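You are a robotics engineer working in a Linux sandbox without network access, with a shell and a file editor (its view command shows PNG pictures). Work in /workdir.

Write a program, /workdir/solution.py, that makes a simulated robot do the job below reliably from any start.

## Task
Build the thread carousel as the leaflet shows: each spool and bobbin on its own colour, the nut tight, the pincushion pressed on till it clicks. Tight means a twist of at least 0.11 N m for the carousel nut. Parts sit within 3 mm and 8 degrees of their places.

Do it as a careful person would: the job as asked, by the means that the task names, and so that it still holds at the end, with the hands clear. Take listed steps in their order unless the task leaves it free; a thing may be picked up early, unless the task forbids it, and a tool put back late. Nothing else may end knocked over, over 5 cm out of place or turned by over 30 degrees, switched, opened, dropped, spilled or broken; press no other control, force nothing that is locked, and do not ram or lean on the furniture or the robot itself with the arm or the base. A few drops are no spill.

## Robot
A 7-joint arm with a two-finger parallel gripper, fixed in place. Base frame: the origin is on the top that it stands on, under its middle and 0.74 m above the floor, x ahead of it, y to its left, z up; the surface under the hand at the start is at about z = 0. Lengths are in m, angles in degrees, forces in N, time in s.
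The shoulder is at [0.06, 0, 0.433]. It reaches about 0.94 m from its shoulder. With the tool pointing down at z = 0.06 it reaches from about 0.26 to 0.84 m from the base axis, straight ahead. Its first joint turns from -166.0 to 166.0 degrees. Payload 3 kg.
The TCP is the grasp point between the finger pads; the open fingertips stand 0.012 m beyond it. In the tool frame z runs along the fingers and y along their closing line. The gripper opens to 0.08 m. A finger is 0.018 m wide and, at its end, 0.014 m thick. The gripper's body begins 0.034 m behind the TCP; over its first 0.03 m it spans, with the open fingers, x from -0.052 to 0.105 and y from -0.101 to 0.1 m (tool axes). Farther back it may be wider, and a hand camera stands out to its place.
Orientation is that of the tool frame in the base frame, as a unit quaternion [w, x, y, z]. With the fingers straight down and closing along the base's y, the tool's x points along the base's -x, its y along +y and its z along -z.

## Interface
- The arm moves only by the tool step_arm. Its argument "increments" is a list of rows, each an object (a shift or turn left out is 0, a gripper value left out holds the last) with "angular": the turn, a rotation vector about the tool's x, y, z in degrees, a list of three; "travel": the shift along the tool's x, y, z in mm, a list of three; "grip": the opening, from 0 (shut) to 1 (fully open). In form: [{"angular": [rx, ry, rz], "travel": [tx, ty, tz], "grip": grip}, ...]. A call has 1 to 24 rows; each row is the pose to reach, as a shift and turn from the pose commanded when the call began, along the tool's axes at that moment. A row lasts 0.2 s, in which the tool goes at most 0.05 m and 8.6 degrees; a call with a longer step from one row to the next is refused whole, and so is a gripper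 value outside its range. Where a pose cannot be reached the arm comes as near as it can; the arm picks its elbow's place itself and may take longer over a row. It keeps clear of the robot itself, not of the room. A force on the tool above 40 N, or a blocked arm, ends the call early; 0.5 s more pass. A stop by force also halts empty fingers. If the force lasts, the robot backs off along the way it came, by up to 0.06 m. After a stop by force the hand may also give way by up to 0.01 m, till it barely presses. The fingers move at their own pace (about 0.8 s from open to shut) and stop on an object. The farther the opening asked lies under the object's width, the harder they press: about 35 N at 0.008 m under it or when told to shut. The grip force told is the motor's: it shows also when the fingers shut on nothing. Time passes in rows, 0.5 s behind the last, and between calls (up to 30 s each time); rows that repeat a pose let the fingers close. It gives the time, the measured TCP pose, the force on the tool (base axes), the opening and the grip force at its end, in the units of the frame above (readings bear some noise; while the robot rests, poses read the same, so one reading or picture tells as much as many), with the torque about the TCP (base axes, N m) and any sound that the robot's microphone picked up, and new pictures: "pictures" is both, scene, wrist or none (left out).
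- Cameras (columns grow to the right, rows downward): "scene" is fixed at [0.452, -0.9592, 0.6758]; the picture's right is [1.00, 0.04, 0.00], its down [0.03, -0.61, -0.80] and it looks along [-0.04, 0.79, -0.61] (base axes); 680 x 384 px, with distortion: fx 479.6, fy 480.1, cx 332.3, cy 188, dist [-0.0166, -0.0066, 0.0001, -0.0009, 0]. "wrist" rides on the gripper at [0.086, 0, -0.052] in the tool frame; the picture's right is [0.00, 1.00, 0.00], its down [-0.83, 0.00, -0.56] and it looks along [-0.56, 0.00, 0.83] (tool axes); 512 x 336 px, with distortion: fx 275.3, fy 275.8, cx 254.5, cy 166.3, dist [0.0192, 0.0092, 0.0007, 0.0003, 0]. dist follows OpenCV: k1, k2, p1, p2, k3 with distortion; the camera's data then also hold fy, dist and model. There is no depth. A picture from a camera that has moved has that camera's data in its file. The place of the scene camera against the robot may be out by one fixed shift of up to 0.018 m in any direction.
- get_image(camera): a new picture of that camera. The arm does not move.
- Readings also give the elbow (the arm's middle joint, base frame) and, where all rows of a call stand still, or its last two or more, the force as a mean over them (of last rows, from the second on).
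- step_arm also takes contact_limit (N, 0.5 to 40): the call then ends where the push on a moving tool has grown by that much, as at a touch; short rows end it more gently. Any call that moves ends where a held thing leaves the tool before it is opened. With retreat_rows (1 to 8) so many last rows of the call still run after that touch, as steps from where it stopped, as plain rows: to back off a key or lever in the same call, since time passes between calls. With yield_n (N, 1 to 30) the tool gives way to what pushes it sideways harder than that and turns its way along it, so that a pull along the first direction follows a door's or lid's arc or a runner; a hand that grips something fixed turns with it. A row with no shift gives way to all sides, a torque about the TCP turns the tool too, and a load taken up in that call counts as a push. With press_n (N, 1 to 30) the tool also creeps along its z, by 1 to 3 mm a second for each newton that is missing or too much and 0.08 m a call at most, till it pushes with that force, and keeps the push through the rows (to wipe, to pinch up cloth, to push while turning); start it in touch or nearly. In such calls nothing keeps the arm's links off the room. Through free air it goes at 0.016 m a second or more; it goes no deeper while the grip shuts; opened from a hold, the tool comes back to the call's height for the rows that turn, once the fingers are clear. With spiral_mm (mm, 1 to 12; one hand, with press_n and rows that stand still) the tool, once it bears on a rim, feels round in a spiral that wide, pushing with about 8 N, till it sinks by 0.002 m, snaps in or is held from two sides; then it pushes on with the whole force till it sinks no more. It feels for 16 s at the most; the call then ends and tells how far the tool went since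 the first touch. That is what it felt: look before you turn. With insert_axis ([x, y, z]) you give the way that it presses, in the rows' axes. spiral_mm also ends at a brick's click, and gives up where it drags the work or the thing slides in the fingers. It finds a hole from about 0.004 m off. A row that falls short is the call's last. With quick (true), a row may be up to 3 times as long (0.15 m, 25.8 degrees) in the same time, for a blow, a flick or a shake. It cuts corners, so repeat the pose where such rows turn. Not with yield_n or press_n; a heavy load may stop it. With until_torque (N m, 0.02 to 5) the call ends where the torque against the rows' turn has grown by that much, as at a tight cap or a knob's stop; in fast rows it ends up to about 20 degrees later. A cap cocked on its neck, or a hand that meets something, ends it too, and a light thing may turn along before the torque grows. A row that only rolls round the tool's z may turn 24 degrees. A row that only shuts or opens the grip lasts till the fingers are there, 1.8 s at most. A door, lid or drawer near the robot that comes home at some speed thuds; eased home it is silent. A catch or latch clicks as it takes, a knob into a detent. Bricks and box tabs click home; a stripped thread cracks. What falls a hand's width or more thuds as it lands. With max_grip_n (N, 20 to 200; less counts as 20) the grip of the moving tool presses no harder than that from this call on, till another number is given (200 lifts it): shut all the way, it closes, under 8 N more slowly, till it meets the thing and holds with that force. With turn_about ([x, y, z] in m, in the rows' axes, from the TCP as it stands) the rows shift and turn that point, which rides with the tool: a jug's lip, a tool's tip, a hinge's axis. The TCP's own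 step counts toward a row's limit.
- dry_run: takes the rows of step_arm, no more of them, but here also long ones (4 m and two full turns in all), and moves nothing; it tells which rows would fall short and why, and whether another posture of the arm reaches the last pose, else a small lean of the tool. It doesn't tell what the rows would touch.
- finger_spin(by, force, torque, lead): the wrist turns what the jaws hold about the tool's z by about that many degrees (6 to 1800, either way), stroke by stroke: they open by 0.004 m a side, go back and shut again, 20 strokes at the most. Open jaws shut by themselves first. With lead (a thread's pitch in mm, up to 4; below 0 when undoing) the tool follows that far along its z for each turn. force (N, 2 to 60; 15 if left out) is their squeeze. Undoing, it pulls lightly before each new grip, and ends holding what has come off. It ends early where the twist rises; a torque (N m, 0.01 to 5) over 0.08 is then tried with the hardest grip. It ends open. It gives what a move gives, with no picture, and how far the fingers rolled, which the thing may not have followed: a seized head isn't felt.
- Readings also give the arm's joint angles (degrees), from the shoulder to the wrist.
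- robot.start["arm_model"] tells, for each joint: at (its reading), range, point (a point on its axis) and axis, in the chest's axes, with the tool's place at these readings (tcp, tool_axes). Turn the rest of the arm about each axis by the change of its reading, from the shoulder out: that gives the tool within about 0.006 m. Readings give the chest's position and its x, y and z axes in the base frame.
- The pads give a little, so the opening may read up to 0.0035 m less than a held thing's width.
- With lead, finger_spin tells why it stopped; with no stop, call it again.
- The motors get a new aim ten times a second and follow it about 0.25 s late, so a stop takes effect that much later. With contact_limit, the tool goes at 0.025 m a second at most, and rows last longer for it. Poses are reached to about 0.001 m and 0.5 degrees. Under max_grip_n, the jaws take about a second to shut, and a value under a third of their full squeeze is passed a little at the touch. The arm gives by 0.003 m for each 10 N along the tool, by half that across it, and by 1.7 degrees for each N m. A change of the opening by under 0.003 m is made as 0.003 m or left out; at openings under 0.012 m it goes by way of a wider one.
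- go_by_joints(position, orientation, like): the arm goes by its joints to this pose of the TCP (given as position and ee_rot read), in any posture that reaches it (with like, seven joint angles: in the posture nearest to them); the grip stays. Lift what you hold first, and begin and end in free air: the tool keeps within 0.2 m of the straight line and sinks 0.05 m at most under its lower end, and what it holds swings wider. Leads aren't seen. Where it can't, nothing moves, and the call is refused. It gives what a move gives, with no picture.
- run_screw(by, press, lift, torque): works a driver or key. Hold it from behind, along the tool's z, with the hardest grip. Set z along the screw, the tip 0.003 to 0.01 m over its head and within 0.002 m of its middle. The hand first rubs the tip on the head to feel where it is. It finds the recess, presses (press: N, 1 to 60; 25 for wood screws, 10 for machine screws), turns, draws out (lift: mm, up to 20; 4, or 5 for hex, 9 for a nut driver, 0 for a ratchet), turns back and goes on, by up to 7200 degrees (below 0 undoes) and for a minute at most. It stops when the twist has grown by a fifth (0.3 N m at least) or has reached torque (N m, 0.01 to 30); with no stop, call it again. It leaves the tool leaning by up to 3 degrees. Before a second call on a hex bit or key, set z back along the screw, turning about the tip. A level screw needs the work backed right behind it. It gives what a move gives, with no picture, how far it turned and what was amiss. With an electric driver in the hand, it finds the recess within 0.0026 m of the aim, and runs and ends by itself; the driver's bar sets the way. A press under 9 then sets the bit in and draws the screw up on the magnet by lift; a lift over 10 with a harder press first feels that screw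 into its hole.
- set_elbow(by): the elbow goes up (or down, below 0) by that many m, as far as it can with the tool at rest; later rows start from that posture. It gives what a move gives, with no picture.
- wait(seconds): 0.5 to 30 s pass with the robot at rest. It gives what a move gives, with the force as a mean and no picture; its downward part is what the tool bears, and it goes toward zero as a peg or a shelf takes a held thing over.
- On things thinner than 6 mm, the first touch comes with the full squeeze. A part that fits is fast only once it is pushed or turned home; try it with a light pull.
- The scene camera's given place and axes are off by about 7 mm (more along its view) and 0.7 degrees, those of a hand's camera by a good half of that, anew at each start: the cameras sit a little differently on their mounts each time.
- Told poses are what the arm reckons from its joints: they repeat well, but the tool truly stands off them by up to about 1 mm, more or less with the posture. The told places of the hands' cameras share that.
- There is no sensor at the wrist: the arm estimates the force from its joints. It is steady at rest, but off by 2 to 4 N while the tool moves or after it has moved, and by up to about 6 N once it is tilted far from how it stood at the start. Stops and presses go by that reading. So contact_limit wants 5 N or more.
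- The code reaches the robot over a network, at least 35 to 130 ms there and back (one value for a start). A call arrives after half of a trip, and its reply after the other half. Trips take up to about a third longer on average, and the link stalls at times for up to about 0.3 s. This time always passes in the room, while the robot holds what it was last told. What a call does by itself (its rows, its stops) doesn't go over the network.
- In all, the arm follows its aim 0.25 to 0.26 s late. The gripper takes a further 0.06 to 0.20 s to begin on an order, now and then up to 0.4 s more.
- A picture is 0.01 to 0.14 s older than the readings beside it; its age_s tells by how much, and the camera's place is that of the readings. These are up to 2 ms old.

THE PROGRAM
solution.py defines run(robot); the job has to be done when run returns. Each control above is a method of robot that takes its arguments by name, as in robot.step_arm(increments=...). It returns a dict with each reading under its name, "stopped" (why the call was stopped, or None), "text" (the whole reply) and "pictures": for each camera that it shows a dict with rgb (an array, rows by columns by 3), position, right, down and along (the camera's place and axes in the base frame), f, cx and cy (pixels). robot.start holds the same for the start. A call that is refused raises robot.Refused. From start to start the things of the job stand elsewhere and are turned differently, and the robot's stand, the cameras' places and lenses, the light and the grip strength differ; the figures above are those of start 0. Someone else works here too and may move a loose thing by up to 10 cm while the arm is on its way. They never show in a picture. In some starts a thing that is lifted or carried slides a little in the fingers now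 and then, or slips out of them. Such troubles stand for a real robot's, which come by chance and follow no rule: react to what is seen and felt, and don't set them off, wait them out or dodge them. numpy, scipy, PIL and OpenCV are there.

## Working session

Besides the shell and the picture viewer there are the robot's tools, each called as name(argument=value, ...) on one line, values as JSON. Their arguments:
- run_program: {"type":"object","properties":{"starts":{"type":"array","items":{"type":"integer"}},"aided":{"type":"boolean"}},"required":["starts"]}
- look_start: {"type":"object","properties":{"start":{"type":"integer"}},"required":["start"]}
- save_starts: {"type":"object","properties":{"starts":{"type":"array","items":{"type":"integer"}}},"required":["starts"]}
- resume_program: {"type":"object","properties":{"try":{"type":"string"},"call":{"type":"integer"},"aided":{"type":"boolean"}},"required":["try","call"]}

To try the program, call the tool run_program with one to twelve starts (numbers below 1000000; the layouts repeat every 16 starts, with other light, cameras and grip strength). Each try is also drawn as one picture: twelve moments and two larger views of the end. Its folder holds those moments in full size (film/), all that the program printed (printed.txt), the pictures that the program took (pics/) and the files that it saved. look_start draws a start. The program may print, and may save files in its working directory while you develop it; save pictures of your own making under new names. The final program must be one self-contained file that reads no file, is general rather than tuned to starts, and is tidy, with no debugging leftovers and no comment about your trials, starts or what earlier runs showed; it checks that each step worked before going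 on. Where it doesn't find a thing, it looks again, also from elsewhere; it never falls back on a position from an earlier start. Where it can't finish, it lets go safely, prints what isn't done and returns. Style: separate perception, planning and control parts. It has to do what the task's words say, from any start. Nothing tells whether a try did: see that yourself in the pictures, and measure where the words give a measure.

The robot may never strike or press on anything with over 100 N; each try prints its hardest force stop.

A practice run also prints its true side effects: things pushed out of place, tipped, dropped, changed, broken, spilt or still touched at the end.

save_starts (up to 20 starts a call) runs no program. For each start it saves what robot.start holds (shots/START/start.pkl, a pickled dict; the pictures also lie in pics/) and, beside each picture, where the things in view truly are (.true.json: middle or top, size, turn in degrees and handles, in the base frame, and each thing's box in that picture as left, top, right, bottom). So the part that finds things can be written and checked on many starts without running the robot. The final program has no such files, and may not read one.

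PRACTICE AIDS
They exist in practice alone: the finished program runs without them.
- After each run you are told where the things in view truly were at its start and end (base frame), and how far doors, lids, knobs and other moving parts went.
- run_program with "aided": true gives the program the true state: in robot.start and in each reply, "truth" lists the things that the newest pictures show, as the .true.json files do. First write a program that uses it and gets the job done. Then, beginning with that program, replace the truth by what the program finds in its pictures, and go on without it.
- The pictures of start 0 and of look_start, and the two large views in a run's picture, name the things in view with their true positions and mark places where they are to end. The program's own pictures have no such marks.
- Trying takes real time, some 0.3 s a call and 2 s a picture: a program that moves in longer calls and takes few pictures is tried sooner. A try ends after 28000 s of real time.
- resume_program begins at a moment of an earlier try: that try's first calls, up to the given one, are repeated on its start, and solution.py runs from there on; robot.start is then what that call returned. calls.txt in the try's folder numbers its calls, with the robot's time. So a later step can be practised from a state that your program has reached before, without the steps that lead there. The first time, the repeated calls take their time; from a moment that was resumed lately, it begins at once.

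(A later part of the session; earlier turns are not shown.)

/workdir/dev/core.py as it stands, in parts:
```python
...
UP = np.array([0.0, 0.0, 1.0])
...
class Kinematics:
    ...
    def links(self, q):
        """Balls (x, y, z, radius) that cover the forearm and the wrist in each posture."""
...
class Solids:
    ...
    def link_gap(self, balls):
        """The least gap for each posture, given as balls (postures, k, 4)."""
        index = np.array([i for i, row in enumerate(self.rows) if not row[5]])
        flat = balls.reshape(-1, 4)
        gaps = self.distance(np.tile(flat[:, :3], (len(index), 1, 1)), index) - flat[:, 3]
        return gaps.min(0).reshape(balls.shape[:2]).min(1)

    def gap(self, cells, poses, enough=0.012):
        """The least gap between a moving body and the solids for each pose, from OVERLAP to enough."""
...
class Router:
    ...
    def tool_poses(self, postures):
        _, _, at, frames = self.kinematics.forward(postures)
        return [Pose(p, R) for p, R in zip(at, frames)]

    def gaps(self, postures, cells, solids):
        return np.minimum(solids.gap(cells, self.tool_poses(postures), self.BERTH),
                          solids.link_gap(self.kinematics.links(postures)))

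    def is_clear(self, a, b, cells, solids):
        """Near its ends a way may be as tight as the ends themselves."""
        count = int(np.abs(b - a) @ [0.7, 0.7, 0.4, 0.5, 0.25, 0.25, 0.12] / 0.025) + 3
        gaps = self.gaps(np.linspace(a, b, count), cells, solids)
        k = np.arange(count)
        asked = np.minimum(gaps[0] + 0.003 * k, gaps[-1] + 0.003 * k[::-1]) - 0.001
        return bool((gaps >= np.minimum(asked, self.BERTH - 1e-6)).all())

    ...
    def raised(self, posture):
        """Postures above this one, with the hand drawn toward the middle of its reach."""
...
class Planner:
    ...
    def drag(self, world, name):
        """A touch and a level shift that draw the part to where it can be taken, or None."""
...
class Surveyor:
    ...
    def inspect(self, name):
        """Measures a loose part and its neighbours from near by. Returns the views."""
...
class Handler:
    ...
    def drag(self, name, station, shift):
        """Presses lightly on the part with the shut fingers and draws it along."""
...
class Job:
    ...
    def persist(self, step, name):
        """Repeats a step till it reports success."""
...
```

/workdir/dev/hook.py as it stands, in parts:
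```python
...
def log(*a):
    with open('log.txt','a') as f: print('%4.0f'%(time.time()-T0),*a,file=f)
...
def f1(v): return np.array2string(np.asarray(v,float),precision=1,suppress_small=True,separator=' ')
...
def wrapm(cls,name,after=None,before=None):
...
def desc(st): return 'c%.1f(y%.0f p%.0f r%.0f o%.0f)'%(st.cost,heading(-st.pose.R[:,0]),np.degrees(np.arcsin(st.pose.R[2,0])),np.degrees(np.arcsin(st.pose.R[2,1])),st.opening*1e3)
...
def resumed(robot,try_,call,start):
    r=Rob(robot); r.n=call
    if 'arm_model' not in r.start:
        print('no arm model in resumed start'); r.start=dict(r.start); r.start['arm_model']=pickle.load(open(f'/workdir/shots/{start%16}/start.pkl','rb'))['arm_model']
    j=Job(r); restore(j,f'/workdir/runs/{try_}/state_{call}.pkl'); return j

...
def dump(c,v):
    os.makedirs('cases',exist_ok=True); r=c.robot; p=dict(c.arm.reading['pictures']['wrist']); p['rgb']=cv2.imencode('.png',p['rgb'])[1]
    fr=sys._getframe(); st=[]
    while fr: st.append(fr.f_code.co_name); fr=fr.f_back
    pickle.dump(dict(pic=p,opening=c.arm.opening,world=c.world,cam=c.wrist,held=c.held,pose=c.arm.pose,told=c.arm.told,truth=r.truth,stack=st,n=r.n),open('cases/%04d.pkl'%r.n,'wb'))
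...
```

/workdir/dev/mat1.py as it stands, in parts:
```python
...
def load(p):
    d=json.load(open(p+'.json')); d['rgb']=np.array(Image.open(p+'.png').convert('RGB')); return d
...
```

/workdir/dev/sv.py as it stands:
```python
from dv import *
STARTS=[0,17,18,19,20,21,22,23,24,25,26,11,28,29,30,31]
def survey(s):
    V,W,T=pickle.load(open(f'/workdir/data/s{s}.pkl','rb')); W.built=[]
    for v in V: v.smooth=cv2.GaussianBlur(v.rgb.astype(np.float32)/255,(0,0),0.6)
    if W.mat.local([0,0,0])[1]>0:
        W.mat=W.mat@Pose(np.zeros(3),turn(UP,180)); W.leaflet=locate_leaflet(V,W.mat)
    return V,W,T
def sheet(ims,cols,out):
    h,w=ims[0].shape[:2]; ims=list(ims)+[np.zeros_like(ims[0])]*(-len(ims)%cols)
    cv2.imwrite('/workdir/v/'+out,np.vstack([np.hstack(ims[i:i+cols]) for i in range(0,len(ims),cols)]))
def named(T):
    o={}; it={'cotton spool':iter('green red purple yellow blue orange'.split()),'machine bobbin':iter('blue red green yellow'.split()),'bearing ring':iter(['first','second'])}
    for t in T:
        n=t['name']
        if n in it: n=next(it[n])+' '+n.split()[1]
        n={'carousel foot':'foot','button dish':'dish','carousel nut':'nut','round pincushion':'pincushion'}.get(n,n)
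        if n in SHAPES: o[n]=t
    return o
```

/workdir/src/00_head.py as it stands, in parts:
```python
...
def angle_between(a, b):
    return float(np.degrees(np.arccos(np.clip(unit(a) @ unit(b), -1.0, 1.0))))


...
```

```bash
cd /workdir; cat src/70_cell.py src/75_survey.py
```

```text
# =============================================================================
# Looking and getting about
# =============================================================================

class Workcell:
    """Ties the arm, the cameras and the planner to one picture of the world."""

    def __init__(self, robot):
        self.robot = robot
        self.arm = Arm(robot)
        self.kinematics = Kinematics(robot.start)
        self.world = World()
        self.router = Router(self.kinematics, self.world)
        self.wrist, self.scene = Camera(), Camera()
        self.held = None
        self.unknown_height = 0.29

    def obstacles(self, *without):
        """Till the leaflet and the parts are found, a slab of air over the board counts as taken."""
        solids = self.world.obstacles(*without)
        if self.unknown_height:
            solids.add_box(self.world.mat, np.array([-0.45, 0.45, -0.25, 0.42, 0, self.unknown_height]), 0)
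        return solids

    def cells(self):
        return hand_cells(self.arm.opening, self.held)

    def travel(self, pose, posture):
        """Goes by the joints through free air, and in straight lines out of and into tight places."""
        cells, solids, here = self.cells(), self.obstacles(), self.arm.told
        out, first = self.router.way_out(here, self.arm.posture, cells, solids)
        over, last = self.router.way_out(pose, posture, cells, solids)
        route = self.router.route(first, last, cells, solids)
        if route is None:
            raise NoWay("no free way for the arm")
        if out is not here:
            self.expect(self.arm.move(out))
        stops = []
        for start, goal in zip([first] + route, route):
            stops += self.router.hops(start, goal)
        for stop in stops[:-1]:
            self.hop(self.router.tool_poses(stop)[0], stop)
        self.hop(over, last)
        if over is not pose:
            self.expect(self.arm.move(pose, 0.012))

    def hop(self, pose, posture, splits=2):
        """One move by the joints or, where the robot refuses that, its two halves."""
        try:
            arrived = self.arm.go_by_joints(pose, posture)
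        except NoWay:
            if not splits:
                raise
            middle = (self.arm.posture + posture) / 2
            self.hop(self.router.tool_poses(middle)[0], middle, splits - 1)
            self.hop(pose, posture, splits - 1)
        else:
            self.expect(arrived)

    def expect(self, arrived):
        """Tells apart why a move through free air has ended early."""
        if not arrived:
            stopped = self.arm.reading["stopped"]
            self.check_grip()
            raise Bump(f"the arm was stopped: {stopped}") if stopped else NoWay("the arm fell short")

    def check_grip(self):
        """Notices a part that has left the fingers, and expects it on the ground under the hand."""
        hold = self.held
        if hold is None:
            return
        self.arm.rest(3)
        if self.arm.opening < hold.width - 0.004:
            pose = self.arm.pose @ hold.pose
            pose.p[2] = self.world.ground(pose.p) + hold.shape.extent(pose.axis[2])
            self.world.parts[hold.name], self.held = pose, None
            raise Trouble(f"the {hold.name} slipped out of the fingers")

    def park(self):
        """Leaves the hand well clear of the work."""
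        if self.world.mat is not None:
            self.look_at(self.world.mat.p, 0.45)

    def last_view(self):
        return View(self.arm.reading["pictures"]["wrist"], self.wrist, self.arm.pose, self.arm.opening)

    def look(self):
        self.arm.rest(pictures="wrist")
        return self.last_view()

    def viewpoints(self, target, distance, yaw, pitch, unlike):
        """Free poses of the hand that show the target, with their postures, the best first."""
        past_held = 0.72 if self.held else 0.0
        aim = CAMERA.world(distance * unit([past_held, -0.08, 1]))
        yaws, pitches = np.array([(y, p) for y in range(0, 360, 15) for p in (-30, -15, 0, 15, 30, 45)]).T
        poses = [Pose(target - R @ aim, R) for R in map(tool_axes, yaws, pitches)]
        postures, costs = self.kinematics.solve(poses)
        sides = unit([(pose @ CAMERA).p - target for pose in poses])
        costs += ((pitches - pitch) / 30) ** 2 + 0.075 * np.abs(postures - self.arm.posture).sum(1)
        if yaw is not None:
            costs += (wrap(yaws - yaw) / 40) ** 2
        for view in unlike:
            apart = np.degrees(np.arccos(np.clip(sides @ unit(view.pose.p - target), -1, 1)))
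            costs += 4 * np.maximum(1 - apart / 35, 0)
        solids, cells, screens = self.obstacles(), self.cells(), self.world.obstacles()
        for k in np.argsort(costs)[:min(40, (costs < 9).sum())]:
            sight = target + np.outer(np.linspace(0.07, distance, 15), sides[k])
            if (self.router.gaps(postures[k:k + 1], cells, solids)[0] > 0.012
                    and screens.point_gaps(sight).min() > 0):
                yield poses[k], postures[k]

    def look_at(self, target, distance, yaw=None, pitch=15.0, unlike=()):
        """Takes a picture of the target from a free place, from another side than the views unlike."""
        for farther in (0.0, 0.05, 0.11, 0.2):
            for pose, posture in self.viewpoints(np.asarray(target), distance + farther, yaw, pitch, unlike):
                try:
                    self.travel(pose, posture)
                except NoWay:
                    continue
                view = self.look()
                if self.held:
                    view.fill(view.open, (view.tool @ self.held.pose).world(1.05 * self.held.shape.points), 0)
                return view
        raise NoWay("no place to look from")

    def glimpse_mat(self):
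        """The mat's rough pose from the fixed camera, helped if need be by turning the hand's on the spot."""
        views = [View(self.robot.start["pictures"]["scene"], self.scene)]
        self.scene.white = self.wrist.white = brightest_colour(views[0])
        for angle in (50, -100, 50, 0):
            mat = locate_mat(views, Pose(np.array([0.3, 0, 0])), 0.6, np.arange(-90, 90, 3), 0.01)
            if mat:
                faces_robot = mat.local(np.zeros(3))[1] < 0
                return mat @ Pose(np.zeros(3), turn(UP, 0 if faces_robot else 180)), views
            self.expect(self.arm.move(self.arm.told @ Pose(np.zeros(3), turn(UP, angle))))
            views.append(self.look())
        raise Trouble("the mat is not in sight")

    def rise_clear(self):
        """Goes straight up over all that may stand on the board, then away from the wall behind it."""
        here, mat = self.arm.told, self.world.mat
        rise, retreat = 0.34 - here.p[2], mat.local(here.p)[1] - 0.22
        for far, direction in ((rise, UP), (retreat, -mat.R[:, 1])):
            if far > 0:
                self.arm.move(self.arm.told.moved(far * direction))

    def find_board(self):
        """The mat and the leaflet: first roughly, then closely from above."""
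        mat, views = self.glimpse_mat()
        self.world.mat, self.world.leaflet = mat, locate_leaflet(views, mat)
        self.rise_clear()
        toward_leaflet = heading(mat.R[:, 1])
        views = [self.look_at(mat.world([x, 0.02, 0]), 0.48, toward_leaflet, 15) for x in (-0.15, 0.15)]
        self.wrist.white = np.mean([brightest_colour(view) for view in views], axis=0)
        self.place_board(views, 0.12)
        self.unknown_height = 0.19
        return views

    def place_board(self, views, span):
        mat = locate_mat(views, self.world.mat, span, np.arange(-4, 4.1, 1), 0.005)
        mat = mat and locate_mat(views, mat, 0.01, np.arange(-0.9, 1, 0.3), 0.002)
        if mat is None:
            raise Trouble("the hand's camera does not see the mat")
        self.world.mat = mat
        self.world.leaflet = locate_leaflet(views, mat)

    def calibrate(self, tier, views):
        """Finds how the camera sits on the hand by seeing the large tier from several sides."""
        shape = SHAPES["large tier"]
        outward = heading(tier.p)
        for yaw, pitch in ((-80, 0), (-70, 30), (0, -15), (0, 30), (70, 30), (80, 0)):
            views = views + [self.look_at(tier.p - 0.02 * UP, 0.27, outward + yaw, pitch)]
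            tier = fit(shape, tier, views, spreads=(8, 6, 5, 4, 3, 2), calibrate=True)
        self.world.parts["large tier"] = fit(shape, tier, views, calibrate=True)
        return views

    def sweep(self):
        """Two pictures of each third of the board."""
        views = []
        for x in (0.25, 0.0, -0.25):
            target = self.world.mat.world([x, 0, 0])
            views.append(self.look_at(target, 0.33, heading(self.world.mat.R[:, 1]), 15))
            views.append(self.look_at(target, 0.33, None, 15, unlike=views[-1:]))
        return views


def pad_axes(tool):
    """Columns: level along the pads, across them, and up along them."""
    across = tool.R[:, 1]
    sideways = unit(np.cross(across, UP))
    return np.column_stack([sideways, across, np.cross(sideways, across)])


class Surveyor:
    """Keeps the world's parts in step with what the hand's camera sees."""

    BOARD, TABLE = (0.47, 0.27), (0.7, 0.45)
    # Parts that are easy to tell come first, so that they can be masked in the search for the rest.
    SEARCH_ORDER = ["large tier", "foot", "small tier", "pincushion", "dish", *SPOOLS, "nut", "red bobbin",
                    "green bobbin", "blue bobbin", "yellow bobbin", "first ring", "second ring"]

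    def __init__(self, cell):
        self.cell, self.world = cell, cell.world

    def take_stock(self):
        views = self.cell.find_board()
        for name in self.SEARCH_ORDER[:2]:
            if not self.search(name, views, self.world.mat, self.BOARD):
                views += self.cell.sweep()
                if not self.search(name, views, self.world.mat, self.BOARD):
                    raise Trouble(f"the {name} is not in sight")
        self.cell.unknown_height = 0.08
        views = self.cell.calibrate(self.world.parts["large tier"], views) + self.cell.sweep()
        self.cell.place_board(views, 0.02)
        missing = [name for name in self.SEARCH_ORDER if not self.search(name, views, self.world.mat, self.BOARD)]
        for name in missing:
            self.find_again(name)
        self.cell.unknown_height = 0.0

    def search(self, name, views, middle, half_sizes, aloft=False):
        sighting = Finder(self.world, name, views, aloft).search(middle, half_sizes)
        found = sighting is not None and (sighting.sharp if aloft else sighting.sure)
        if found:
            self.world.put(name, sighting.pose)
        return found

    def views_of(self, point, distance, earlier=()):
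        """The earlier views and two more from other sides."""
        views = list(earlier)
        for _ in range(2):
            views.append(self.cell.look_at(point, distance, unlike=views))
        return views

    def find_again(self, name):
        """Looks round the place where the part was last, on the board and the carousel, then farther off."""
        views = []
        if name in self.world.parts:
            views = self.views_of(self.world.parts[name].p, 0.34)
            if self.search(name, views, self.world.parts[name], (0.16, 0.16)):
                return
        views += self.cell.sweep()
        if self.search(name, views, self.world.mat, self.BOARD):
            return
        if "foot" in self.world.built and name != "foot":
            foot = self.world.parts["foot"]
            around = self.views_of(foot.p, 0.22, self.views_of(foot.p, 0.22))
            if self.search(name, around, foot, (0.08, 0.08), aloft=True):
                return
        for x, y in ((0.5, 0), (0.3, -0.3), (-0.1, -0.3), (-0.45, 0.1)):
            with suppress(NoWay):
                views.append(self.cell.look_at(self.world.mat.world([x, y, 0]), 0.4))
        if not self.search(name, views, self.world.mat, self.TABLE):
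            raise Trouble(f"the {name} is not in sight")

    def inspect(self, name):
        """Measures a loose part and its neighbours from near by. Returns the views."""
        for _ in range(3):
            pose = self.world.parts[name]
            views = self.views_of(pose.p, 0.17 + SHAPES[name].radius)
            aloft = self.world.is_on_carousel(name)
            finder = Finder(self.world, name, views, aloft)
            sighting = finder.improve(finder.refine(pose))
            if sighting.sharp if aloft else sighting.sure:
                self.world.put(name, sighting.pose)
                self.watch(views, name)
                return views
            if not self.search(name, views, pose, (0.12, 0.12), aloft):
                self.find_again(name)
        raise Trouble(f"the {name} cannot be made out")

    def watch(self, views, target):
        """Follows the other loose parts that these views show."""
        for name in self.world.loose():
            pose = self.world.parts[name]
            if name == target or norm(pose.p - self.world.parts[target].p) > 0.2 + SHAPES[name].radius:
                continue
            finder = Finder(self.world, name, views)
            sighting = finder.judge(pose)
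            if sighting.seen > 1.0 and not sighting.sure:
                sighting = finder.refine(pose)
                if sighting.sure:
                    self.world.put(name, sighting.pose)
                elif sighting.paint < 0 and not self.search(name, views, pose, (0.12, 0.12)):
                    self.find_again(name)

    def confirm(self, name, view, earlier):
        """The part's pose if this last view before the grasp still shows it, else None."""
        pose, aloft = self.world.parts[name], self.world.is_on_carousel(name)
        now = Finder(self.world, name, [view], aloft)
        sighting = now.judge(now.fitted(pose, (1.5, 1.5, 1.5, 3, 3, 10), rough=1.5 * MM))
        gone = sighting.paint < 0 and sighting.edges < 0.55
        if sighting.seen > 0.4 and (gone or norm(sighting.pose.p - pose.p) > 3 * MM):
            return None
        return Finder(self.world, name, earlier + [view], aloft).refine(pose).pose

    def just_gripped(self, hold, view):
        """The hold as this view shows it, the closing fingers having nudged the part a little."""
        finder = Finder(self.world, hold.name, [view], aloft=True)
        pose = finder.fitted(view.tool @ hold.pose, (0.4, 0.3, 0.6, 0.3, 0.5, 0.3), pad_axes(view.tool), 1.5 * MM)
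        return Hold(hold.name, view.tool.inverse() @ pose, pad_axes(view.tool)[:, 2] @ view.tool.R)

    def in_hand(self, hold, view):
        """The hold as this view shows it. A part may have slid down between the pads, or swung round."""
        finder = Finder(self.world, hold.name, [view], aloft=True)
        pose, axes = view.tool @ hold.pose, pad_axes(view.tool)

        def slid(start, slack=(0.1, 0.3, 2, 0.3, 0.5, 0.3)):
            return finder.judge(finder.fitted(start, slack, axes, 1.5 * MM))

        best = slid(pose)
        falls = np.arange(-0.006, min(hold.shape.height, 0.03) + 0.012, 0.003)
        lower = best_of([slid(pose.moved(-fall * axes[:, 2])) for fall in falls])
        best = lower if lower.merit > best.merit + 0.15 else best
        if best.edges < 0.72:
            starts = [pose.moved(-fall * view.tool.R @ hold.up) for fall in np.arange(0.003, 0.02, 0.004)]
            starts += [Pose(best.pose.p, turn(axes[:, 1], angle) @ pose.R) for angle in range(-36, 37, 12)]
            other = best_of([slid(start, (2, 0.3, 2, 2, 15, 5)) for start in starts])
            best = other if other.merit > best.merit + 0.65 else best
        changed = norm(best.pose.p - pose.p) > 0.4 * MM or angle_between(best.pose.axis, pose.axis) > 2
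        return replace(hold, pose=view.tool.inverse() @ best.pose) if changed else hold

    def follow_carrier(self, carrier, views, held=None):
        """Brings the foot or a tier on it up to date. Returns whether it is where it was thought.

        Once the foot is covered, the topmost tier shows where its post stands.
        """
        tiers = [name for name in self.world.built if SHAPES[name].pegs]
        name = tiers[-1] if carrier == "foot" and tiers else carrier
        world = self.world.without()
        if held:
            world.parts[held.name] = views[0].tool @ held.pose
        finder, pose = Finder(world, name, views, aloft=True), world.parts[name]
        slack = (2, 2, 0.15, 0.05, 0.05, 20) if name == "foot" else (1.5, 1.5, 0.3, 0.5, 0.5, 20)
        best = finder.judge(finder.fitted(pose, slack, rough=2 * MM))
        if name != "foot" and not best.sure:
            turned = [pose @ Pose(np.zeros(3), turn(UP, angle)) for angle in range(0, 360, 6)]
            best = best_of([finder.judge(finder.fitted(start, slack)) for start in sorted(
                turned, key=lambda start: -finder.judge(start).paint)[:3]])
        if best.sure:
            if name != carrier:
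                self.world.centre_carousel(best.pose.p)
            self.world.put(name, best.pose)
        return best.sure or best.seen < 0.4

    def foot_in_place(self):
        """Looks past the held tier, which will hide the foot once it is over the post."""
        pose = self.world.parts["foot"]
        finder = Finder(self.world, "foot", self.views_of(pose.p, 0.3), aloft=True)
        sighting = finder.judge(finder.fitted(pose, (2, 2, 0.15, 0.05, 0.05, 20)))
        return sighting.paint > 0.2 and sighting.edges > 0.4 and norm(sighting.pose.p - pose.p) < 3 * MM

    def find_carousel(self):
        """Finds the carousel anew: by the foot while that shows, later by the large tier."""
        if "large tier" not in self.world.built:
            self.inspect("foot")
            return
        pose = self.world.parts["large tier"]
        finder = Finder(self.world.without(*self.world.built), "large tier", self.views_of(pose.p, 0.3), aloft=True)
        starts = [pose.moved(circle((0, 0), r, 0, 8)[k]) for r in (0.005, 0.01, 0.02) for k in range(8)]
        best = best_of([self.on_axis(finder, start) for start in [pose] + starts])
        if best.edges > 0.5:
            self.world.centre_carousel(best.pose.p)
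            self.world.put("large tier", best.pose)

    def on_seat(self, name):
        """Looks for the part on its post or peg and records where it is. Returns whether it is home."""
        views = []
        for _ in range(3):
            views = self.views_of(self.world.seat(name)[0].p, 0.17 + SHAPES[name].radius, views)
            self.follow_carrier(CARRIERS[name], views)
            seat, rise = self.world.seat(name)
            R = swing(self.world.parts[name].axis, seat.axis) @ self.world.parts[name].R
            finder = Finder(self.world, name, views, aloft=True)
            sighting = self.on_axis(finder, Pose(seat.p, R))
            if not sighting.sharp:
                sighting = best_of([self.on_axis(finder, Pose(seat.p + up * seat.axis, R))
                                    for up in np.arange(0, rise + 0.003, 0.004)])
            if sighting.sharp and norm(sighting.pose.p - seat.p) < 2.5 * MM:
                self.world.parts[name] = Pose(seat.p, swing(sighting.pose.axis, seat.axis) @ sighting.pose.R)
                return True
        self.world.parts[name] = sighting.pose if sighting.sharp else Pose(seat.p, R)
        return False

    @staticmethod
    def on_axis(finder, pose):
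        """Fits a part that can only turn about its axis and shift a little."""
        if finder.shape.pegs and finder.judge(pose).paint < 0.5:
            pose = max((pose @ Pose(np.zeros(3), turn(UP, angle)) for angle in range(0, 360, 6)),
                       key=lambda turned: finder.judge(turned).paint)
        return finder.judge(finder.fitted(pose, (2, 2, 3, 2, 2, 20)))
```

```bash
cd /workdir; cat src/80_handle.py src/90_job.py
```

```text
# =============================================================================
# Handling the parts
# =============================================================================

class Handler:
    """Takes parts, puts them on the post or a peg, and sets them down."""

    SQUEEZE = 25
    TOUCH = 6
    PROBES = ((0, 0), (0, 0), (0.9, 0), (-0.9, 0), (0, 0.9), (0, -0.9), (1.8, 0), (-1.8, 0))
    PITCH_MM = 1.25
    FULL_THREAD = 1500
    TIGHT = 0.18
    PRESS = 33

    def __init__(self, cell, surveyor, planner):
        self.cell, self.arm, self.world = cell, cell.arm, cell.world
        self.surveyor, self.planner = surveyor, planner

    def go_to(self, station):
        """Travels to the station's entry and makes sure that the arm can do the errand from there."""
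        try:
            self.cell.travel(station.entry, station.posture)
            if not self.arm.can_follow(line(station.entry, station.pose, 0.02)):
                raise NoWay("the arm cannot reach all the way")
        except (NoWay, Bump):
            self.planner.refused.append(station.pose)
            raise

    def back_off(self, pose):
        self.arm.move(pose, 0.012)

    def pick(self, station, views):
        name = station.hold.name
        self.arm.set_opening(station.opening)
        self.go_to(station)
        planned = self.world.parts[name]
        seen = self.surveyor.confirm(name, self.cell.look(), views)
        if seen is None:
            raise Trouble(f"the {name} has moved")
        self.world.put(name, seen)
        goal, entry = station.pose.moved(seen.p - planned.p), station.entry.moved(seen.p - planned.p)
        arrived = self.arm.follow([entry] + line(entry, goal, 0.003) + [goal], contact_limit=self.TOUCH)
        if not arrived and norm(self.arm.pose.p - goal.p) > 2 * MM:
            self.back_off(entry)
            self.planner.refused.append(station.pose)
            raise Trouble(f"the hand met something on its way to the {name}")
        self.arm.set_opening(0.0, max_grip_n=self.SQUEEZE, pictures="wrist")
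        if abs(self.arm.opening - station.hold.width) > 0.005:
            self.arm.set_opening(station.opening)
            self.back_off(entry)
            self.planner.refused.append(station.pose)
            raise Trouble(f"the fingers did not close on the {name}")
        view = self.cell.last_view()
        self.cell.held = self.surveyor.just_gripped(Hold.squared(name, view.tool.inverse() @ seen), view)
        del self.world.parts[name]
        self.back_off(entry)
        self.cell.check_grip()

    def drag(self, name, station, shift):
        """Presses lightly on the part with the shut fingers and draws it along."""
        self.arm.set_opening(0.0)
        self.go_to(station)
        self.arm.follow(line(station.entry, station.pose.moved(-0.008 * UP), 0.002), contact_limit=self.TOUCH)
        start = Pose(self.arm.pose.p - 1.5 * MM * UP, station.pose.R)
        self.arm.move(start)
        self.arm.move(start.moved(shift), 0.004, contact_limit=20)
        self.world.parts[name] = self.world.parts[name].moved((self.arm.pose.p - start.p) * [1, 1, 0])
        self.back_off(self.arm.told.moved(station.back))

    def feel_hold(self):
        """Measures the held part anew, and notices if it has been lost. Returns the view."""
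        view = self.cell.look()
        if self.arm.opening < self.cell.held.width - 0.003:
            self.cell.check_grip()
        self.cell.held = self.surveyor.in_hand(self.cell.held, view)
        return view

    def aim(self):
        """Lines the held part up just over its post or peg. Returns the tool's pose with it home."""
        name = self.cell.held.name
        for look in range(5):
            view = self.feel_hold()
            if not self.surveyor.follow_carrier(CARRIERS[name], [view], self.cell.held):
                raise Moved(f"the {CARRIERS[name]} is not where it was")
            if name in FASTENED and abs(self.cell.held.pitch) > grip_of(name).pitches[1] + 5:
                raise Trouble(f"the {name} has turned in the fingers")
            seat, rise = self.world.seat(name)
            part, told = view.tool @ self.cell.held.pose, self.arm.told
            R = swing(part.axis, seat.axis) if angle_between(part.axis, seat.axis) > 2 else np.eye(3)
            lower_end = part.p - self.cell.held.shape.height / 2 * (part.axis - seat.axis @ R)
            home = Pose(seat.p + R @ (told.p - lower_end), R @ told.R)
            hover = home.moved((rise + 0.003) * seat.axis)
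            if look and norm(hover.p - told.p) < 0.9 * MM:
                break
            self.arm.move(hover, 0.004)
        return home

    def lower(self, home, offset, end):
        """Comes down at an offset in mm from the axis, till a touch or the height end. Returns the height."""
        seat, rise = self.world.seat(self.cell.held.name)
        across = home.R[:, 1]
        aside = (offset[0] * unit(np.cross(across, seat.axis)) + offset[1] * across) * MM
        hover = home.moved((rise + 0.003) * seat.axis + aside)
        inside = home.moved(max(rise - 0.004, end) * seat.axis + aside)
        last = inside if end >= rise - 0.004 else home.moved(end * seat.axis)
        path = [hover] * 2 + line(hover, inside, 0.001) + line(inside, last, 0.003) + [last]
        for _ in range(3):
            arrived = self.arm.follow(path, contact_limit=self.TOUCH + 4 * (self.cell.held.name == "pincushion"))
            height = (self.arm.pose.p - home.p) @ seat.axis
            if arrived or not end + 0.004 < height < rise - 0.012:
                break
            path = line(self.arm.told, last, 0.002) + [last]  # It only rubs on the post.
        return height

    def thread(self, station):
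        """Lowers the held part onto its post or peg as far as the hand can go with it."""
        name = self.cell.held.name
        self.go_to(station)
        seat, rise = self.world.seat(name)
        entered = rise - 0.005
        if name == "nut":
            # The nut drops only a little onto the thread, so the post's top is felt first.
            home = self.aim()
            entered = self.lower(home, (0, 4), rise - 0.004) - 1.2 * MM
            self.back_off(self.arm.told.moved(0.005 * seat.axis))
        for offset in self.PROBES:
            home = self.aim()
            end = max(((station.pose @ self.cell.held.pose).p - seat.p) @ seat.axis, 0.0)
            if self.lower(home, offset, end) < max(end + 0.002, entered):
                return
            self.back_off(home.moved((rise + 0.006) * seat.axis))
        raise Trouble(f"the {name} does not go on")

    def press_home(self):
        """Pushes the held part along the post till it clicks, or else tries it with a light pull."""
        axis, start = self.world.parts["foot"].axis, self.arm.told
        for depth in np.arange(0.002, 0.022, 0.002):
            if self.arm.clicked or self.arm.force @ axis > self.PRESS:
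                break
            self.arm.move(start.moved(-depth * axis), 0.001)
        self.arm.move(Pose(self.arm.pose.p, start.R), 0.002)
        if not self.arm.clicked and self.arm.move(self.arm.told.moved(0.005 * axis), 0.0005, contact_limit=5):
            self.back_off(self.arm.told.moved(0.02 * axis))
            raise Trouble(f"the {self.cell.held.name} did not click")

    def screw_down(self):
        """Turns the nut down its whole thread till it is tight, with the tool along the post."""
        seat, hold = self.world.seat("nut")[0], self.cell.held
        self.world.parts["nut"], self.cell.held = self.arm.pose @ hold.pose, None
        height, turned = (self.arm.pose.p - seat.p) @ seat.axis, 0.0
        for angle in (180, 900, 900, 600, 600, 600):
            tight = self.arm.spin(angle, self.PITCH_MM, self.TIGHT)
            turned += self.arm.reading["fingers rolled"]
            sunk = min(turned / 360 * self.PITCH_MM * MM, height - hold.pose.p[2] + 0.001)
            upright = swing(self.arm.told.axis, -seat.axis) @ self.arm.told.R
            self.arm.move(Pose(seat.p + (height - sunk) * seat.axis, upright))
            if tight and self.arm.spin(30, self.PITCH_MM, self.TIGHT):
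                if turned > self.FULL_THREAD:
                    return
                break
        self.unscrew(hold)
        raise Trouble("the nut did not run down its thread")

    def unscrew(self, hold):
        """Takes the nut off again, so that it can be started afresh."""
        for _ in range(4):
            self.arm.spin(-1200, -self.PITCH_MM)
            if self.arm.opening < hold.width + 0.001:
                self.cell.held = hold
                del self.world.parts["nut"]
                break
        self.back_off(self.arm.told.moved(0.04 * self.world.parts["foot"].axis))

    def let_go(self, opening, back):
        hold = self.cell.held
        if hold:
            self.arm.set_opening(opening)
            self.world.parts[hold.name], self.cell.held = self.arm.pose @ hold.pose, None
        self.back_off(self.arm.told.moved(back))

    def install(self):
        """Puts the held part on its seat. The nut and the pincushion are felt to become fast there."""
        name = self.cell.held.name
        if name == "large tier" and not self.surveyor.foot_in_place():
            raise Moved("the foot is not where it was")
        station = self.planner.seating(self.world, self.cell.held)
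        if station is None:
            raise Trouble(f"the {name} cannot be put on as it is held")
        self.arm.clicked = False
        self.thread(station)
        if name == "nut":
            self.screw_down()
        elif name == "pincushion":
            self.press_home()
        self.let_go(station.opening, station.back + 0.01 * UP)
        self.world.parts[name].p = self.world.seat(name)[0].p

    def set_down(self):
        name = self.cell.held.name
        for station in self.planner.set_downs(self.world, self.cell.held)[:4]:
            try:
                self.go_to(station)
            except NoWay:
                continue
            self.feel_hold()
            self.arm.follow(line(station.entry, station.pose, 0.003) + [station.pose], contact_limit=self.TOUCH)
            self.let_go(station.opening, station.back)
            return
        raise Trouble(f"there is no place for the {name}")

# =============================================================================
# The job
# =============================================================================

class Job:
    """Takes the leaflet's steps in their order and checks each before the next."""

    ROUNDS = 12
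    BUMPS = 3

    def __init__(self, robot):
        self.cell = Workcell(robot)
        self.world = self.cell.world
        self.planner = Planner(self.cell.kinematics)
        self.surveyor = Surveyor(self.cell)
        self.handler = Handler(self.cell, self.surveyor, self.planner)
        self.carousel_moved = False
        self.bumps = 0

    def run(self):
        self.surveyor.take_stock()
        self.persist(self.stand, "foot")
        self.make_room()
        for name in ORDER[1:]:
            self.persist(self.build, name)
        self.cell.park()

    def persist(self, step, name):
        """Repeats a step till it reports success."""
        for _ in range(self.ROUNDS):
            try:
                self.recover()
                if step(name):
                    return
            except Trouble as trouble:
                print(f"{name}: {trouble}")
                self.carousel_moved |= isinstance(trouble, Moved)
                self.bumps += isinstance(trouble, Bump)
                if self.bumps >= self.BUMPS:
                    raise
        raise Trouble(f"no attempt at the {name} succeeded")

    def recover(self):
        """Empties the hand, and finds the carousel if it has been moved."""
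        self.cell.check_grip()
        if self.cell.held:
            self.handler.set_down()
        if self.carousel_moved:
            self.surveyor.find_carousel()
            self.carousel_moved = False
            if "large tier" not in self.world.built:
                self.make_room()

    def stand(self, name):
        """Sees to it that the foot stands level and wholly on the mat."""
        views = self.surveyor.inspect(name)
        pose = self.world.parts[name]
        if pose.axis[2] > 0.9999 and (self.world.ground(pose.p + circle((0, 0), 0.055, 0)) == MAT[5]).all():
            self.world.built.append(name)
            return True
        in_the_way = self.planner.choose_site(self.world)
        if in_the_way:
            self.move_aside(in_the_way[0])
        else:
            self.move_aside(name, views)
        return False

    def make_room(self):
        """Moves away the parts that the tiers would shut in."""
        for name in ORDER[3:]:
            if self.bumps < self.BUMPS and not self.planner.can_take(self.world.ahead(name), name):
                with suppress(Trouble):
                    self.persist(self.move_aside, name)

    def move_aside(self, name, views=None, patience=2):
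        """Puts the part on a free spot and returns True, or else only makes it easier to take."""
        views = views or self.surveyor.inspect(name)
        pick = self.planner.removal(self.world, name)
        if pick:
            self.handler.pick(pick, views)
            self.handler.set_down()
            return True
        blocker = patience and self.planner.blocker(self.world, name)
        drag = not blocker and self.planner.drag(self.world, name)
        if blocker:
            self.move_aside(blocker, patience=patience - 1)
        elif drag:
            self.handler.drag(name, *drag)
        else:
            raise Trouble(f"there is no way to take the {name}")
        return False

    def build(self, name):
        """Puts the part on its seat, unless it has fallen there. Returns False if it was only moved."""
        if not (self.world.lift_off(name) and name not in FASTENED and self.surveyor.on_seat(name)):
            views = self.surveyor.inspect(name)
            pick = self.planner.transfer(self.world, name)
            if pick is None:
                self.move_aside(name, views)
                return False
            self.handler.pick(pick, views)
            self.handler.install()
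            if name not in FASTENED and not self.surveyor.on_seat(name):
                raise Trouble(f"the {name} is not on its seat")
        self.world.built.append(name)
        return True

    def give_up(self, trouble):
        """Empties the hand where nothing can fall, clears the work, and says what is left."""
        print(f"Stopped: {trouble}.")
        with suppress(Trouble):
            if self.cell.held:
                self.handler.set_down()
            self.cell.park()
        print("Not done:", ", ".join(name for name in ORDER if name not in self.world.built))


def run(robot):
    job = Job(robot)
    try:
        job.run()
    except Trouble as trouble:
        job.give_up(trouble)
```

```bash
cd /workdir; ls runs/037_start2010 runs/037_start2009 | head -60; head -20 runs/037_start2009/log.txt; tail -30 runs/037_start2009/log.txt; cat dev/brief.sh
```

```text
runs/037_start2009:
calls.txt
cases
film
film.png
log.txt
pics
printed.txt
solution.py
state_116.pkl
state_130.pkl
state_142.pkl
state_157.pkl
state_171.pkl
state_186.pkl
state_200.pkl
state_219.pkl
state_234.pkl
state_251.pkl
state_263.pkl
state_281.pkl
state_294.pkl
state_309.pkl
state_31.pkl
state_323.pkl
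state_338.pkl
state_35.pkl
state_350.pkl
state_365.pkl
state_379.pkl
state_394.pkl
state_406.pkl
state_421.pkl
state_425.pkl
state_429.pkl
state_433.pkl
state_437.pkl
state_441.pkl
state_445.pkl
state_449.pkl
state_453.pkl
state_457.pkl
state_461.pkl
state_465.pkl
state_469.pkl
state_56.pkl
state_65.pkl
state_81.pkl
state_99.pkl

runs/037_start2010:
calls.txt
cases
film
film.png
log.txt
pics
printed.txt
solution.py
state_107.pkl
 148 stock #31 mount [-0.5  1.7 -5.3]
 148 == stand #31
 157  inspect foot [482.2 110.7  85. ] tilt 0 err -
 185 == aside blue bobbin #35
 192  inspect blue bobbin [833.9 241.4  10.8] tilt 39 err -
 218  pick psi -59  c4.4(y13 p-20 r-8 o34)
 223  confirm [-0.1 -0.1  0. ] - #44
 242  in hand [ 7.2 -0.2  9.4] told [ 0.  -0.4 -0. ] d [-0.6 -0.2 -1.1] psi -59.5 y 0.0 p0.65 e0.47 s2.1 o19.5 err - #53
 244  let go at [341.   -0.   19.5] F [-0.2, -1.3, -0.9] #54
 249 == first ring #56
 261  inspect first ring [348.3 100.9  12. ] tilt 0 err -
 266  pick psi -0  c0.3(y-146 p0 r0 o43)
 268 !! first ring: no free way for the arm
 268 == first ring #65
 280  inspect first ring [348.3 100.8  12. ] tilt 0 err -
 285  pick psi -0  c0.3(y58 p0 r0 o43)
 290  confirm [ 0.  -0.1 -0. ] - #77
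 296  thread c1.0(y-72 p-0 r-0 o37) #81
 302  in hand [ 0.1 -0.1  9.7] told [-0.4 -0.4 -0.1] d [0. 0. 0.] psi -0.0 y -0.0 p0.60 e0.75 s2.1 o29.3 err - #87
 302  carrier True p0.69 e0.68 s1.1 yaw 0.2 err -
1119 == green bobbin #441
1126  inspect green bobbin [724.4  59.9  13.5] tilt 1 err -
1129 == aside green bobbin #445
1173 !! green bobbin: there is no way to take the green bobbin
1173 == green bobbin #445
1180  inspect green bobbin [724.2  60.   13.8] tilt 1 err -
1183 == aside green bobbin #449
1227 !! green bobbin: there is no way to take the green bobbin
1227 == green bobbin #449
1234  inspect green bobbin [724.4  60.   13.4] tilt 1 err -
1237 == aside green bobbin #453
1281 !! green bobbin: there is no way to take the green bobbin
1281 == green bobbin #453
1289  inspect green bobbin [724.2  60.2  13.3] tilt 1 err -
1292 == aside green bobbin #457
1336 !! green bobbin: there is no way to take the green bobbin
1336 == green bobbin #457
1344  inspect green bobbin [724.2  59.9  14. ] tilt 1 err -
1346 == aside green bobbin #461
1392 !! green bobbin: there is no way to take the green bobbin
1392 == green bobbin #461
1400  inspect green bobbin [724.5  60.   13.8] tilt 0 err -
1402 == aside green bobbin #465
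1444 !! green bobbin: there is no way to take the green bobbin
1444 == green bobbin #465
1452  inspect green bobbin [724.2  59.8  14.3] tilt 1 err -
1455 == aside green bobbin #469
1503 !! green bobbin: there is no way to take the green bobbin
1503 !! Stopped: no attempt at the green bobbin succeeded.
1510 !! Not done: green bobbin, blue bobbin, dish, nut, pincushion
#!/bin/bash
# the unusual lines of a run's log
for d in "$@"; do echo "--- $d"; grep -E '!!|#[0-9]+ (step_arm|go_by|finger)|aside|again|False|DONE|spin|press|stock|stand|None ' /workdir/runs/$d/log.txt | cut -c1-${W:-170}; done
```

```bash
cd /workdir; cat > solution.py <<'E'
import sys; sys.path.insert(0,'/workdir/dev')
import hook
from hook import *
def run(robot):
    j=resumed(robot,'037_start2009',31,2009); h=j.handler; w=j.world
    for n in w.parts: log(n,f1(1e3*w.parts[n].p),'tilt %.0f'%angle_between(w.parts[n].axis,UP))
    for name in ['green bobbin','first ring','red bobbin','nut','red spool','dish']:
        try:
            j.surveyor.inspect(name); p0=w.parts[name].p.copy()
            d=j.planner.drag(w,name)
            if not d: log('no drag',name); continue
            log('drag',name,desc(d[0]),f1(1e3*d[1]))
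            h.drag(name,*d)
            exp=w.parts[name].p.copy()
            j.surveyor.inspect(name)
            log('  moved',f1(1e3*(w.parts[name].p-p0)),'expected',f1(1e3*(exp-p0)))
        except Trouble as t: log('trouble',t)
E
```

```text
(no output)
```

resume_program(try="037_start2009", call=31)

```text
start 2009: the program ran to its end; ended at 296 s after 108 calls; force stops 0; side effects: none; picture: runs/041_start2009/film.png
truly, at the start (base frame, m): carousel foot middle [0.482, 0.11, 0.085], turned 2.0 degrees; bearing ring middle [0.535, -0.017, 0.012], turned -23.0 degrees; bearing ring middle [0.349, 0.1, 0.012], turned 62.0 degrees; large tier middle [0.65, 0.181, 0.039], turned 2.0 degrees; cotton spool middle [0.575, 0.037, 0.029], turned 84.0 degrees; cotton spool middle [0.255, 0.1, 0.029], turned 77.0 degrees; cotton spool middle [0.193, 0.008, 0.029], turned -175.0 degrees; cotton spool middle [0.266, -0.064, 0.014], turned 175.0 degrees; cotton spool middle [0.283, 0.244, 0.029], turned -75.0 degrees; small tier middle [0.374, 0.211, 0.026], turned 2.0 degrees; machine bobbin middle [0.834, 0.24, 0.011], turned 102.0 degrees; machine bobbin middle [0.488, -0.032, 0.006], turned 96.0 degrees; machine bobbin middle [0.724, 0.059, 0.014], turned -154.0 degrees; machine bobbin middle [0.614, -0.032, 0.01], turned -176.0 degrees; button dish middle [0.483, 0.252, 0.014], turned -13.0 degrees; carousel nut middle [0.815, 0.102, 0.023], turned -158.0 degrees
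truly, at the end (base frame, m): carousel foot middle [0.482, 0.11, 0.085], turned 2.0 degrees; bearing ring middle [0.535, -0.017, 0.012], turned -23.0 degrees; bearing ring middle [0.349, 0.1, 0.012], turned 62.0 degrees; large tier middle [0.65, 0.181, 0.039], turned 2.0 degrees; cotton spool middle [0.575, 0.037, 0.029], turned 84.0 degrees; cotton spool middle [0.255, 0.1, 0.029], turned 77.0 degrees; cotton spool middle [0.193, 0.008, 0.029], turned -175.0 degrees; cotton spool middle [0.266, -0.064, 0.014], turned 175.0 degrees; cotton spool middle [0.283, 0.244, 0.029], turned -75.0 degrees; small tier middle [0.374, 0.211, 0.026], turned 2.0 degrees; machine bobbin middle [0.514, -0.074, 0.006], turned 96.0 degrees; machine bobbin middle [0.704, 0.058, 0.018], turned -91.0 degrees; machine bobbin middle [0.614, -0.032, 0.01], turned -176.0 degrees; button dish middle [0.478, 0.264, 0.014], turned 2.0 degrees; carousel nut middle [0.815, 0.102, 0.023], turned -159.0 degrees; round pincushion middle [0.78, 0.195, 0.028], turned 2.0 degrees
```

```bash
cd /workdir; cat runs/041_start2009/log.txt; tail -40 runs/041_start2009/calls.txt | cut -c1-200
```

```text
  13 large tier [649.9 181.5  39.2] tilt 0
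  13 foot [482.4 110.2  85.1] tilt 0
  13 small tier [373.4 211.5  26.1] tilt 0
  13 pincushion [779.4 196.3  28.1] tilt 0
  13 dish [481.5 252.4  14.1] tilt 0
  13 red spool [254.4  99.5  29. ] tilt 0
  13 orange spool [210.3 231.8  29. ] tilt 0
  13 yellow spool [266.4 -64.7  12.9] tilt 90
  13 green spool [575.3  37.4  29.1] tilt 0
  13 blue spool [281.9 244.4  29. ] tilt 0
  13 purple spool [192.8   7.   29. ] tilt 0
  13 nut [815.1 103.7  23. ] tilt 0
  13 red bobbin [488.7 -31.9   5.9] tilt 0
  13 green bobbin [724.3  60.3  14.5] tilt 2
  13 blue bobbin [833.9 241.6  11.4] tilt 41
  13 yellow bobbin [614.7 -30.9  10.3] tilt 90
  13 first ring [348.9 100.4  11.9] tilt 0
  13 second ring [535.5 -16.8  12. ] tilt 0
  17  inspect green bobbin [724.1  60.3  13.6] tilt 2 err -
  22 drag green bobbin c0.5(y-0 p0 r15 o0) [-89.9  -3.8   0. ]
  39  inspect green bobbin [704.1  58.8  17.7] tilt 90 err -
  39   moved [-20.   -1.5   4.1] expected [-89.9  -3.4   0. ]
  45  inspect first ring [348.3 100.9  12. ] tilt 0 err -
  46 drag first ring c0.3(y60 p0 r0 o0) [50.   2.1  0. ]
  46 trouble no free way for the arm
  72  inspect red bobbin [488.2 -31.3   5.8] tilt 0 err -
  72 drag red bobbin c0.0(y60 p0 r0 o0) [ 26.8 -42.2   0. ]
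  81  inspect red bobbin [514.1 -73.3   5.8] tilt 0 err -
  81   moved [ 25.8 -41.9   0. ] expected [ 27.1 -41.9   0. ]
  84  inspect nut [814.5 103.2  23. ] tilt 0 err -
  85 drag nut c0.0(y-80 p0 r0 o0) [-89.9  -3.8   0. ]
 101  inspect nut [815.  103.3  23. ] tilt 0 err -
 101   moved [ 0.5  0.  -0. ] expected [-91.  -3.   0.]
 106  inspect red spool [254.2 100.   29. ] tilt 0 err -
 107 drag red spool c1.4(y30 p30 r0 o0) [76.  48.2  0. ]
 124  inspect red spool [254.3 100.2  29. ] tilt 0 err -
 124   moved [0.1 0.2 0. ] expected [75.6 48.8  0. ]
 126  inspect dish [482.2 252.7  14. ] tilt 0 err -
 127 drag dish c0.0(y100 p0 r0 o0) [-44.3  23.2   0. ]
 143  inspect dish [477.7 265.3  13.9] tilt 0 err -
 143   moved [-4.5 12.6 -0.1] expected [-45.   22.7   0. ]
100 213.2 s go_by_joints
101 213.9 s step_arm
102 219.0 s go_by_joints
103 219.8 s step_arm
104 222.2 s step_arm
105 227.2 s go_by_joints
106 227.3 s dry_run
107 231.5 s step_arm
108 232.7 s step_arm
109 237.2 s step_arm
110 238.8 s step_arm
111 240.3 s step_arm
112 241.5 s go_by_joints
113 242.2 s step_arm
114 247.3 s go_by_joints
115 248.0 s step_arm
116 253.3 s go_by_joints
117 254.1 s step_arm
118 259.1 s go_by_joints
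119 259.9 s step_arm
120 261.9 s go_by_joints
121 263.0 s go_by_joints
122 263.7 s step_arm
123 267.0 s go_by_joints
124 267.8 s step_arm
125 269.6 s step_arm
126 270.8 s go_by_joints
127 270.8 s dry_run
128 274.9 s step_arm
129 276.1 s step_arm
130 279.7 s step_arm
131 281.2 s step_arm
132 283.4 s go_by_joints
133 284.2 s step_arm
134 287.6 s go_by_joints
135 288.3 s step_arm
136 290.9 s go_by_joints
137 291.7 s step_arm
138 294.9 s go_by_joints
139 295.7 s step_arm
```

```bash
cd /workdir; cat >> dev/hook.py <<'E'
def _noroute(s,r,start,goal,cells,solids):
    if r is None:
        n=J[0].cell.robot.n; log('   no route',n,'gaps',f1(1e3*s.gaps(np.array([start,goal]),cells,solids)))
        pickle.dump((s,start,goal,cells,solids),open('noroute_%d.pkl'%n,'wb'))
wrapm(Router,'route',_noroute)
E
cat > solution.py <<'E'
import sys; sys.path.insert(0,'/workdir/dev')
import hook
from hook import *
def run(robot):
    j=resumed(robot,'037_start2009',56,2009); h=j.handler; w=j.world
    j.persist(j.build,'first ring')
E
```

```text
(no output)
```

resume_program(try="037_start2009", call=56)

```text
start 2009: the program ran to its end; ended at 231 s after 41 calls; force stops 0; side effects: none; picture: runs/042_start2009/film.png
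truly, at the start (base frame, m): carousel foot middle [0.482, 0.11, 0.085], turned 2.0 degrees; bearing ring middle [0.535, -0.017, 0.012], turned -23.0 degrees; bearing ring middle [0.349, 0.1, 0.012], turned 62.0 degrees; large tier middle [0.65, 0.181, 0.039], turned 2.0 degrees; cotton spool middle [0.575, 0.037, 0.029], turned 84.0 degrees; cotton spool middle [0.255, 0.1, 0.029], turned 77.0 degrees; cotton spool middle [0.193, 0.008, 0.029], turned -175.0 degrees; cotton spool middle [0.266, -0.064, 0.014], turned 175.0 degrees; cotton spool middle [0.283, 0.244, 0.029], turned -75.0 degrees; small tier middle [0.374, 0.211, 0.026], turned 2.0 degrees; machine bobbin middle [0.834, 0.24, 0.011], turned 102.0 degrees; machine bobbin middle [0.488, -0.032, 0.006], turned 96.0 degrees; machine bobbin middle [0.724, 0.059, 0.014], turned -154.0 degrees; machine bobbin middle [0.614, -0.032, 0.01], turned -176.0 degrees; button dish middle [0.483, 0.252, 0.014], turned -13.0 degrees; carousel nut middle [0.815, 0.102, 0.023], turned -158.0 degrees
truly, at the end (base frame, m): carousel foot middle [0.482, 0.11, 0.085], turned 2.0 degrees; bearing ring middle [0.535, -0.017, 0.012], turned -23.0 degrees; bearing ring middle [0.482, 0.11, 0.028], turned 1.0 degrees; large tier middle [0.65, 0.181, 0.039], turned 2.0 degrees; cotton spool middle [0.575, 0.037, 0.029], turned 84.0 degrees; cotton spool middle [0.255, 0.1, 0.029], turned 77.0 degrees; cotton spool middle [0.193, 0.008, 0.029], turned -175.0 degrees; cotton spool middle [0.266, -0.064, 0.014], turned 175.0 degrees; cotton spool middle [0.283, 0.244, 0.029], turned -75.0 degrees; cotton spool middle [0.211, 0.232, 0.029], turned 53.0 degrees; small tier middle [0.374, 0.211, 0.026], turned 2.0 degrees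; machine bobbin middle [0.344, 0.0, 0.014], turned -73.0 degrees; machine bobbin middle [0.488, -0.032, 0.006], turned 96.0 degrees; machine bobbin middle [0.724, 0.059, 0.014], turned -154.0 degrees; machine bobbin middle [0.614, -0.032, 0.01], turned -176.0 degrees; button dish middle [0.483, 0.252, 0.014], turned -13.0 degrees
```

```bash
cd /workdir; cat runs/042_start2009/log.txt; ls runs/042_start2009; cd dev; cat > nr.py <<'E'
import sys,pickle
from core import *
s,start,goal,cells,solids=pickle.load(open(sys.argv[1],'rb'))
np.set_printoptions(precision=1,suppress=True,linewidth=150)
print(np.degrees(start),np.degrees(goal))
for q in (start,goal):
    t=s.tool_poses(q)[0]; print(t.p*1e3, 'hand',solids.gap(cells,[t],0.05)*1e3,'link',solids.link_gap(s.kinematics.links(q))*1e3)
    for r in s.raised(q): print('  raised',s.tool_poses(r)[0].p*1e3,s.gaps(r[None],cells,solids)*1e3,s.is_clear(q,r,cells,solids), s.gaps(np.linspace(q,r,10),cells,solids)*1e3)
E
python3 nr.py ../runs/042_start2009/noroute_*.pkl
```

```text
  24 == first ring #56
  30  inspect first ring [348.4 100.8  12. ] tilt 0 err -
  32  pick psi -0  c0.3(y-146 p0 r0 o43)
  33    no route 65 gaps [15. 15.]
  33 !! first ring: no free way for the arm
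  33 == first ring #65
  33    no route 65 gaps [15. 15.]
  34    no route 65 gaps [15. 15.]
  34    no route 65 gaps [15. 15.]
  34    no route 65 gaps [15. 15.]
  39  inspect first ring [348.4 101.   11.9] tilt 0 err -
  41  pick psi 0  c0.3(y53 p0 r0 o43)
  43  confirm [ 0.  -0.2 -0. ] - #76
  48  thread c1.0(y-7 p0 r-0 o37) #80
  51  in hand [ 0.  -0.2  9.7] told [-0.2 -0.1 -0.4] d [0. 0. 0.] psi 0.1 y -0.0 p0.93 e0.74 s2.1 o28.8 err - #85
  51  carrier True p0.88 e0.71 s1.1 yaw 0.0 err -
  53  in hand [ 0.  -0.2  9.7] told [-0.1  0.1 -0.1] d [0. 0. 0.] psi 0.1 y -0.0 p0.85 e0.75 s2.1 o28.8 err - #87
  53  carrier True p0.86 e0.68 s1.1 yaw -0.1 err -
  58  lower (0, 0) end 98.0 got 98.0 rise 138.0  #89
  58  let go at [482.4 110.6 125.9] F [-0.1, -0.9, -2.2] #89
  59    #90 step_arm stopped:  heard: thud F [-0.3, -1.1, -1.4] 
  63  carrier True p0.77 e0.69 s1.8 yaw 0.5 err -
  63  seated True p0.73 e0.73 s4.4 off [ 0.1 -0.4 -0.5] err - #97
calls.txt
cases
film
film.png
log.txt
noroute_65.pkl
pics
printed.txt
solution.py
state_56.pkl
state_65.pkl
state_80.pkl
[ 23.8  16.1   6.1 165.9  39.   -2.4  95.5] [ 21.9  16.6  -1.6 156.7  -5.5  21.6  -4.3]
[350.  105.7 120.4] hand [17.6] link [109.]
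  raised [388.6 117.4 180.4] [15.] False [15.  15.  10.7 11.4 15.  15.  15.  15.  15.  15. ]
  raised [414.3 125.2 260.4] [15.] False [15.  14.4 14.9 15.  15.  15.  15.  15.  15.  15. ]
  raised [440.  133.  360.4] [15.] False [15.  13.5 14.5 15.  15.  15.  15.  15.  15.  15. ]
[368.3 112.3 118.3] hand [42.1] link [69.7]
  raised [368.3 112.3 168.3] [15.] True [15. 15. 15. 15. 15. 15. 15. 15. 15. 15.]
  raised [368.3 112.3 228.3] [15.] True [15. 15. 15. 15. 15. 15. 15. 15. 15. 15.]
  raised [368.3 112.3 298.2] [15.] True [15. 15. 15. 15. 15. 15. 15. 15. 15. 15.]
  raised [401.3 122.4 178.3] [15.] True [15. 15. 15. 15. 15. 15. 15. 15. 15. 15.]
  raised [423.2 129.1 258.2] [15.] True [15. 15. 15. 15. 15. 15. 15. 15. 15. 15.]
  raised [445.2 135.8 358.2] [15.] True [15. 15. 15. 15. 15. 15. 15. 15. 15. 15.]
```

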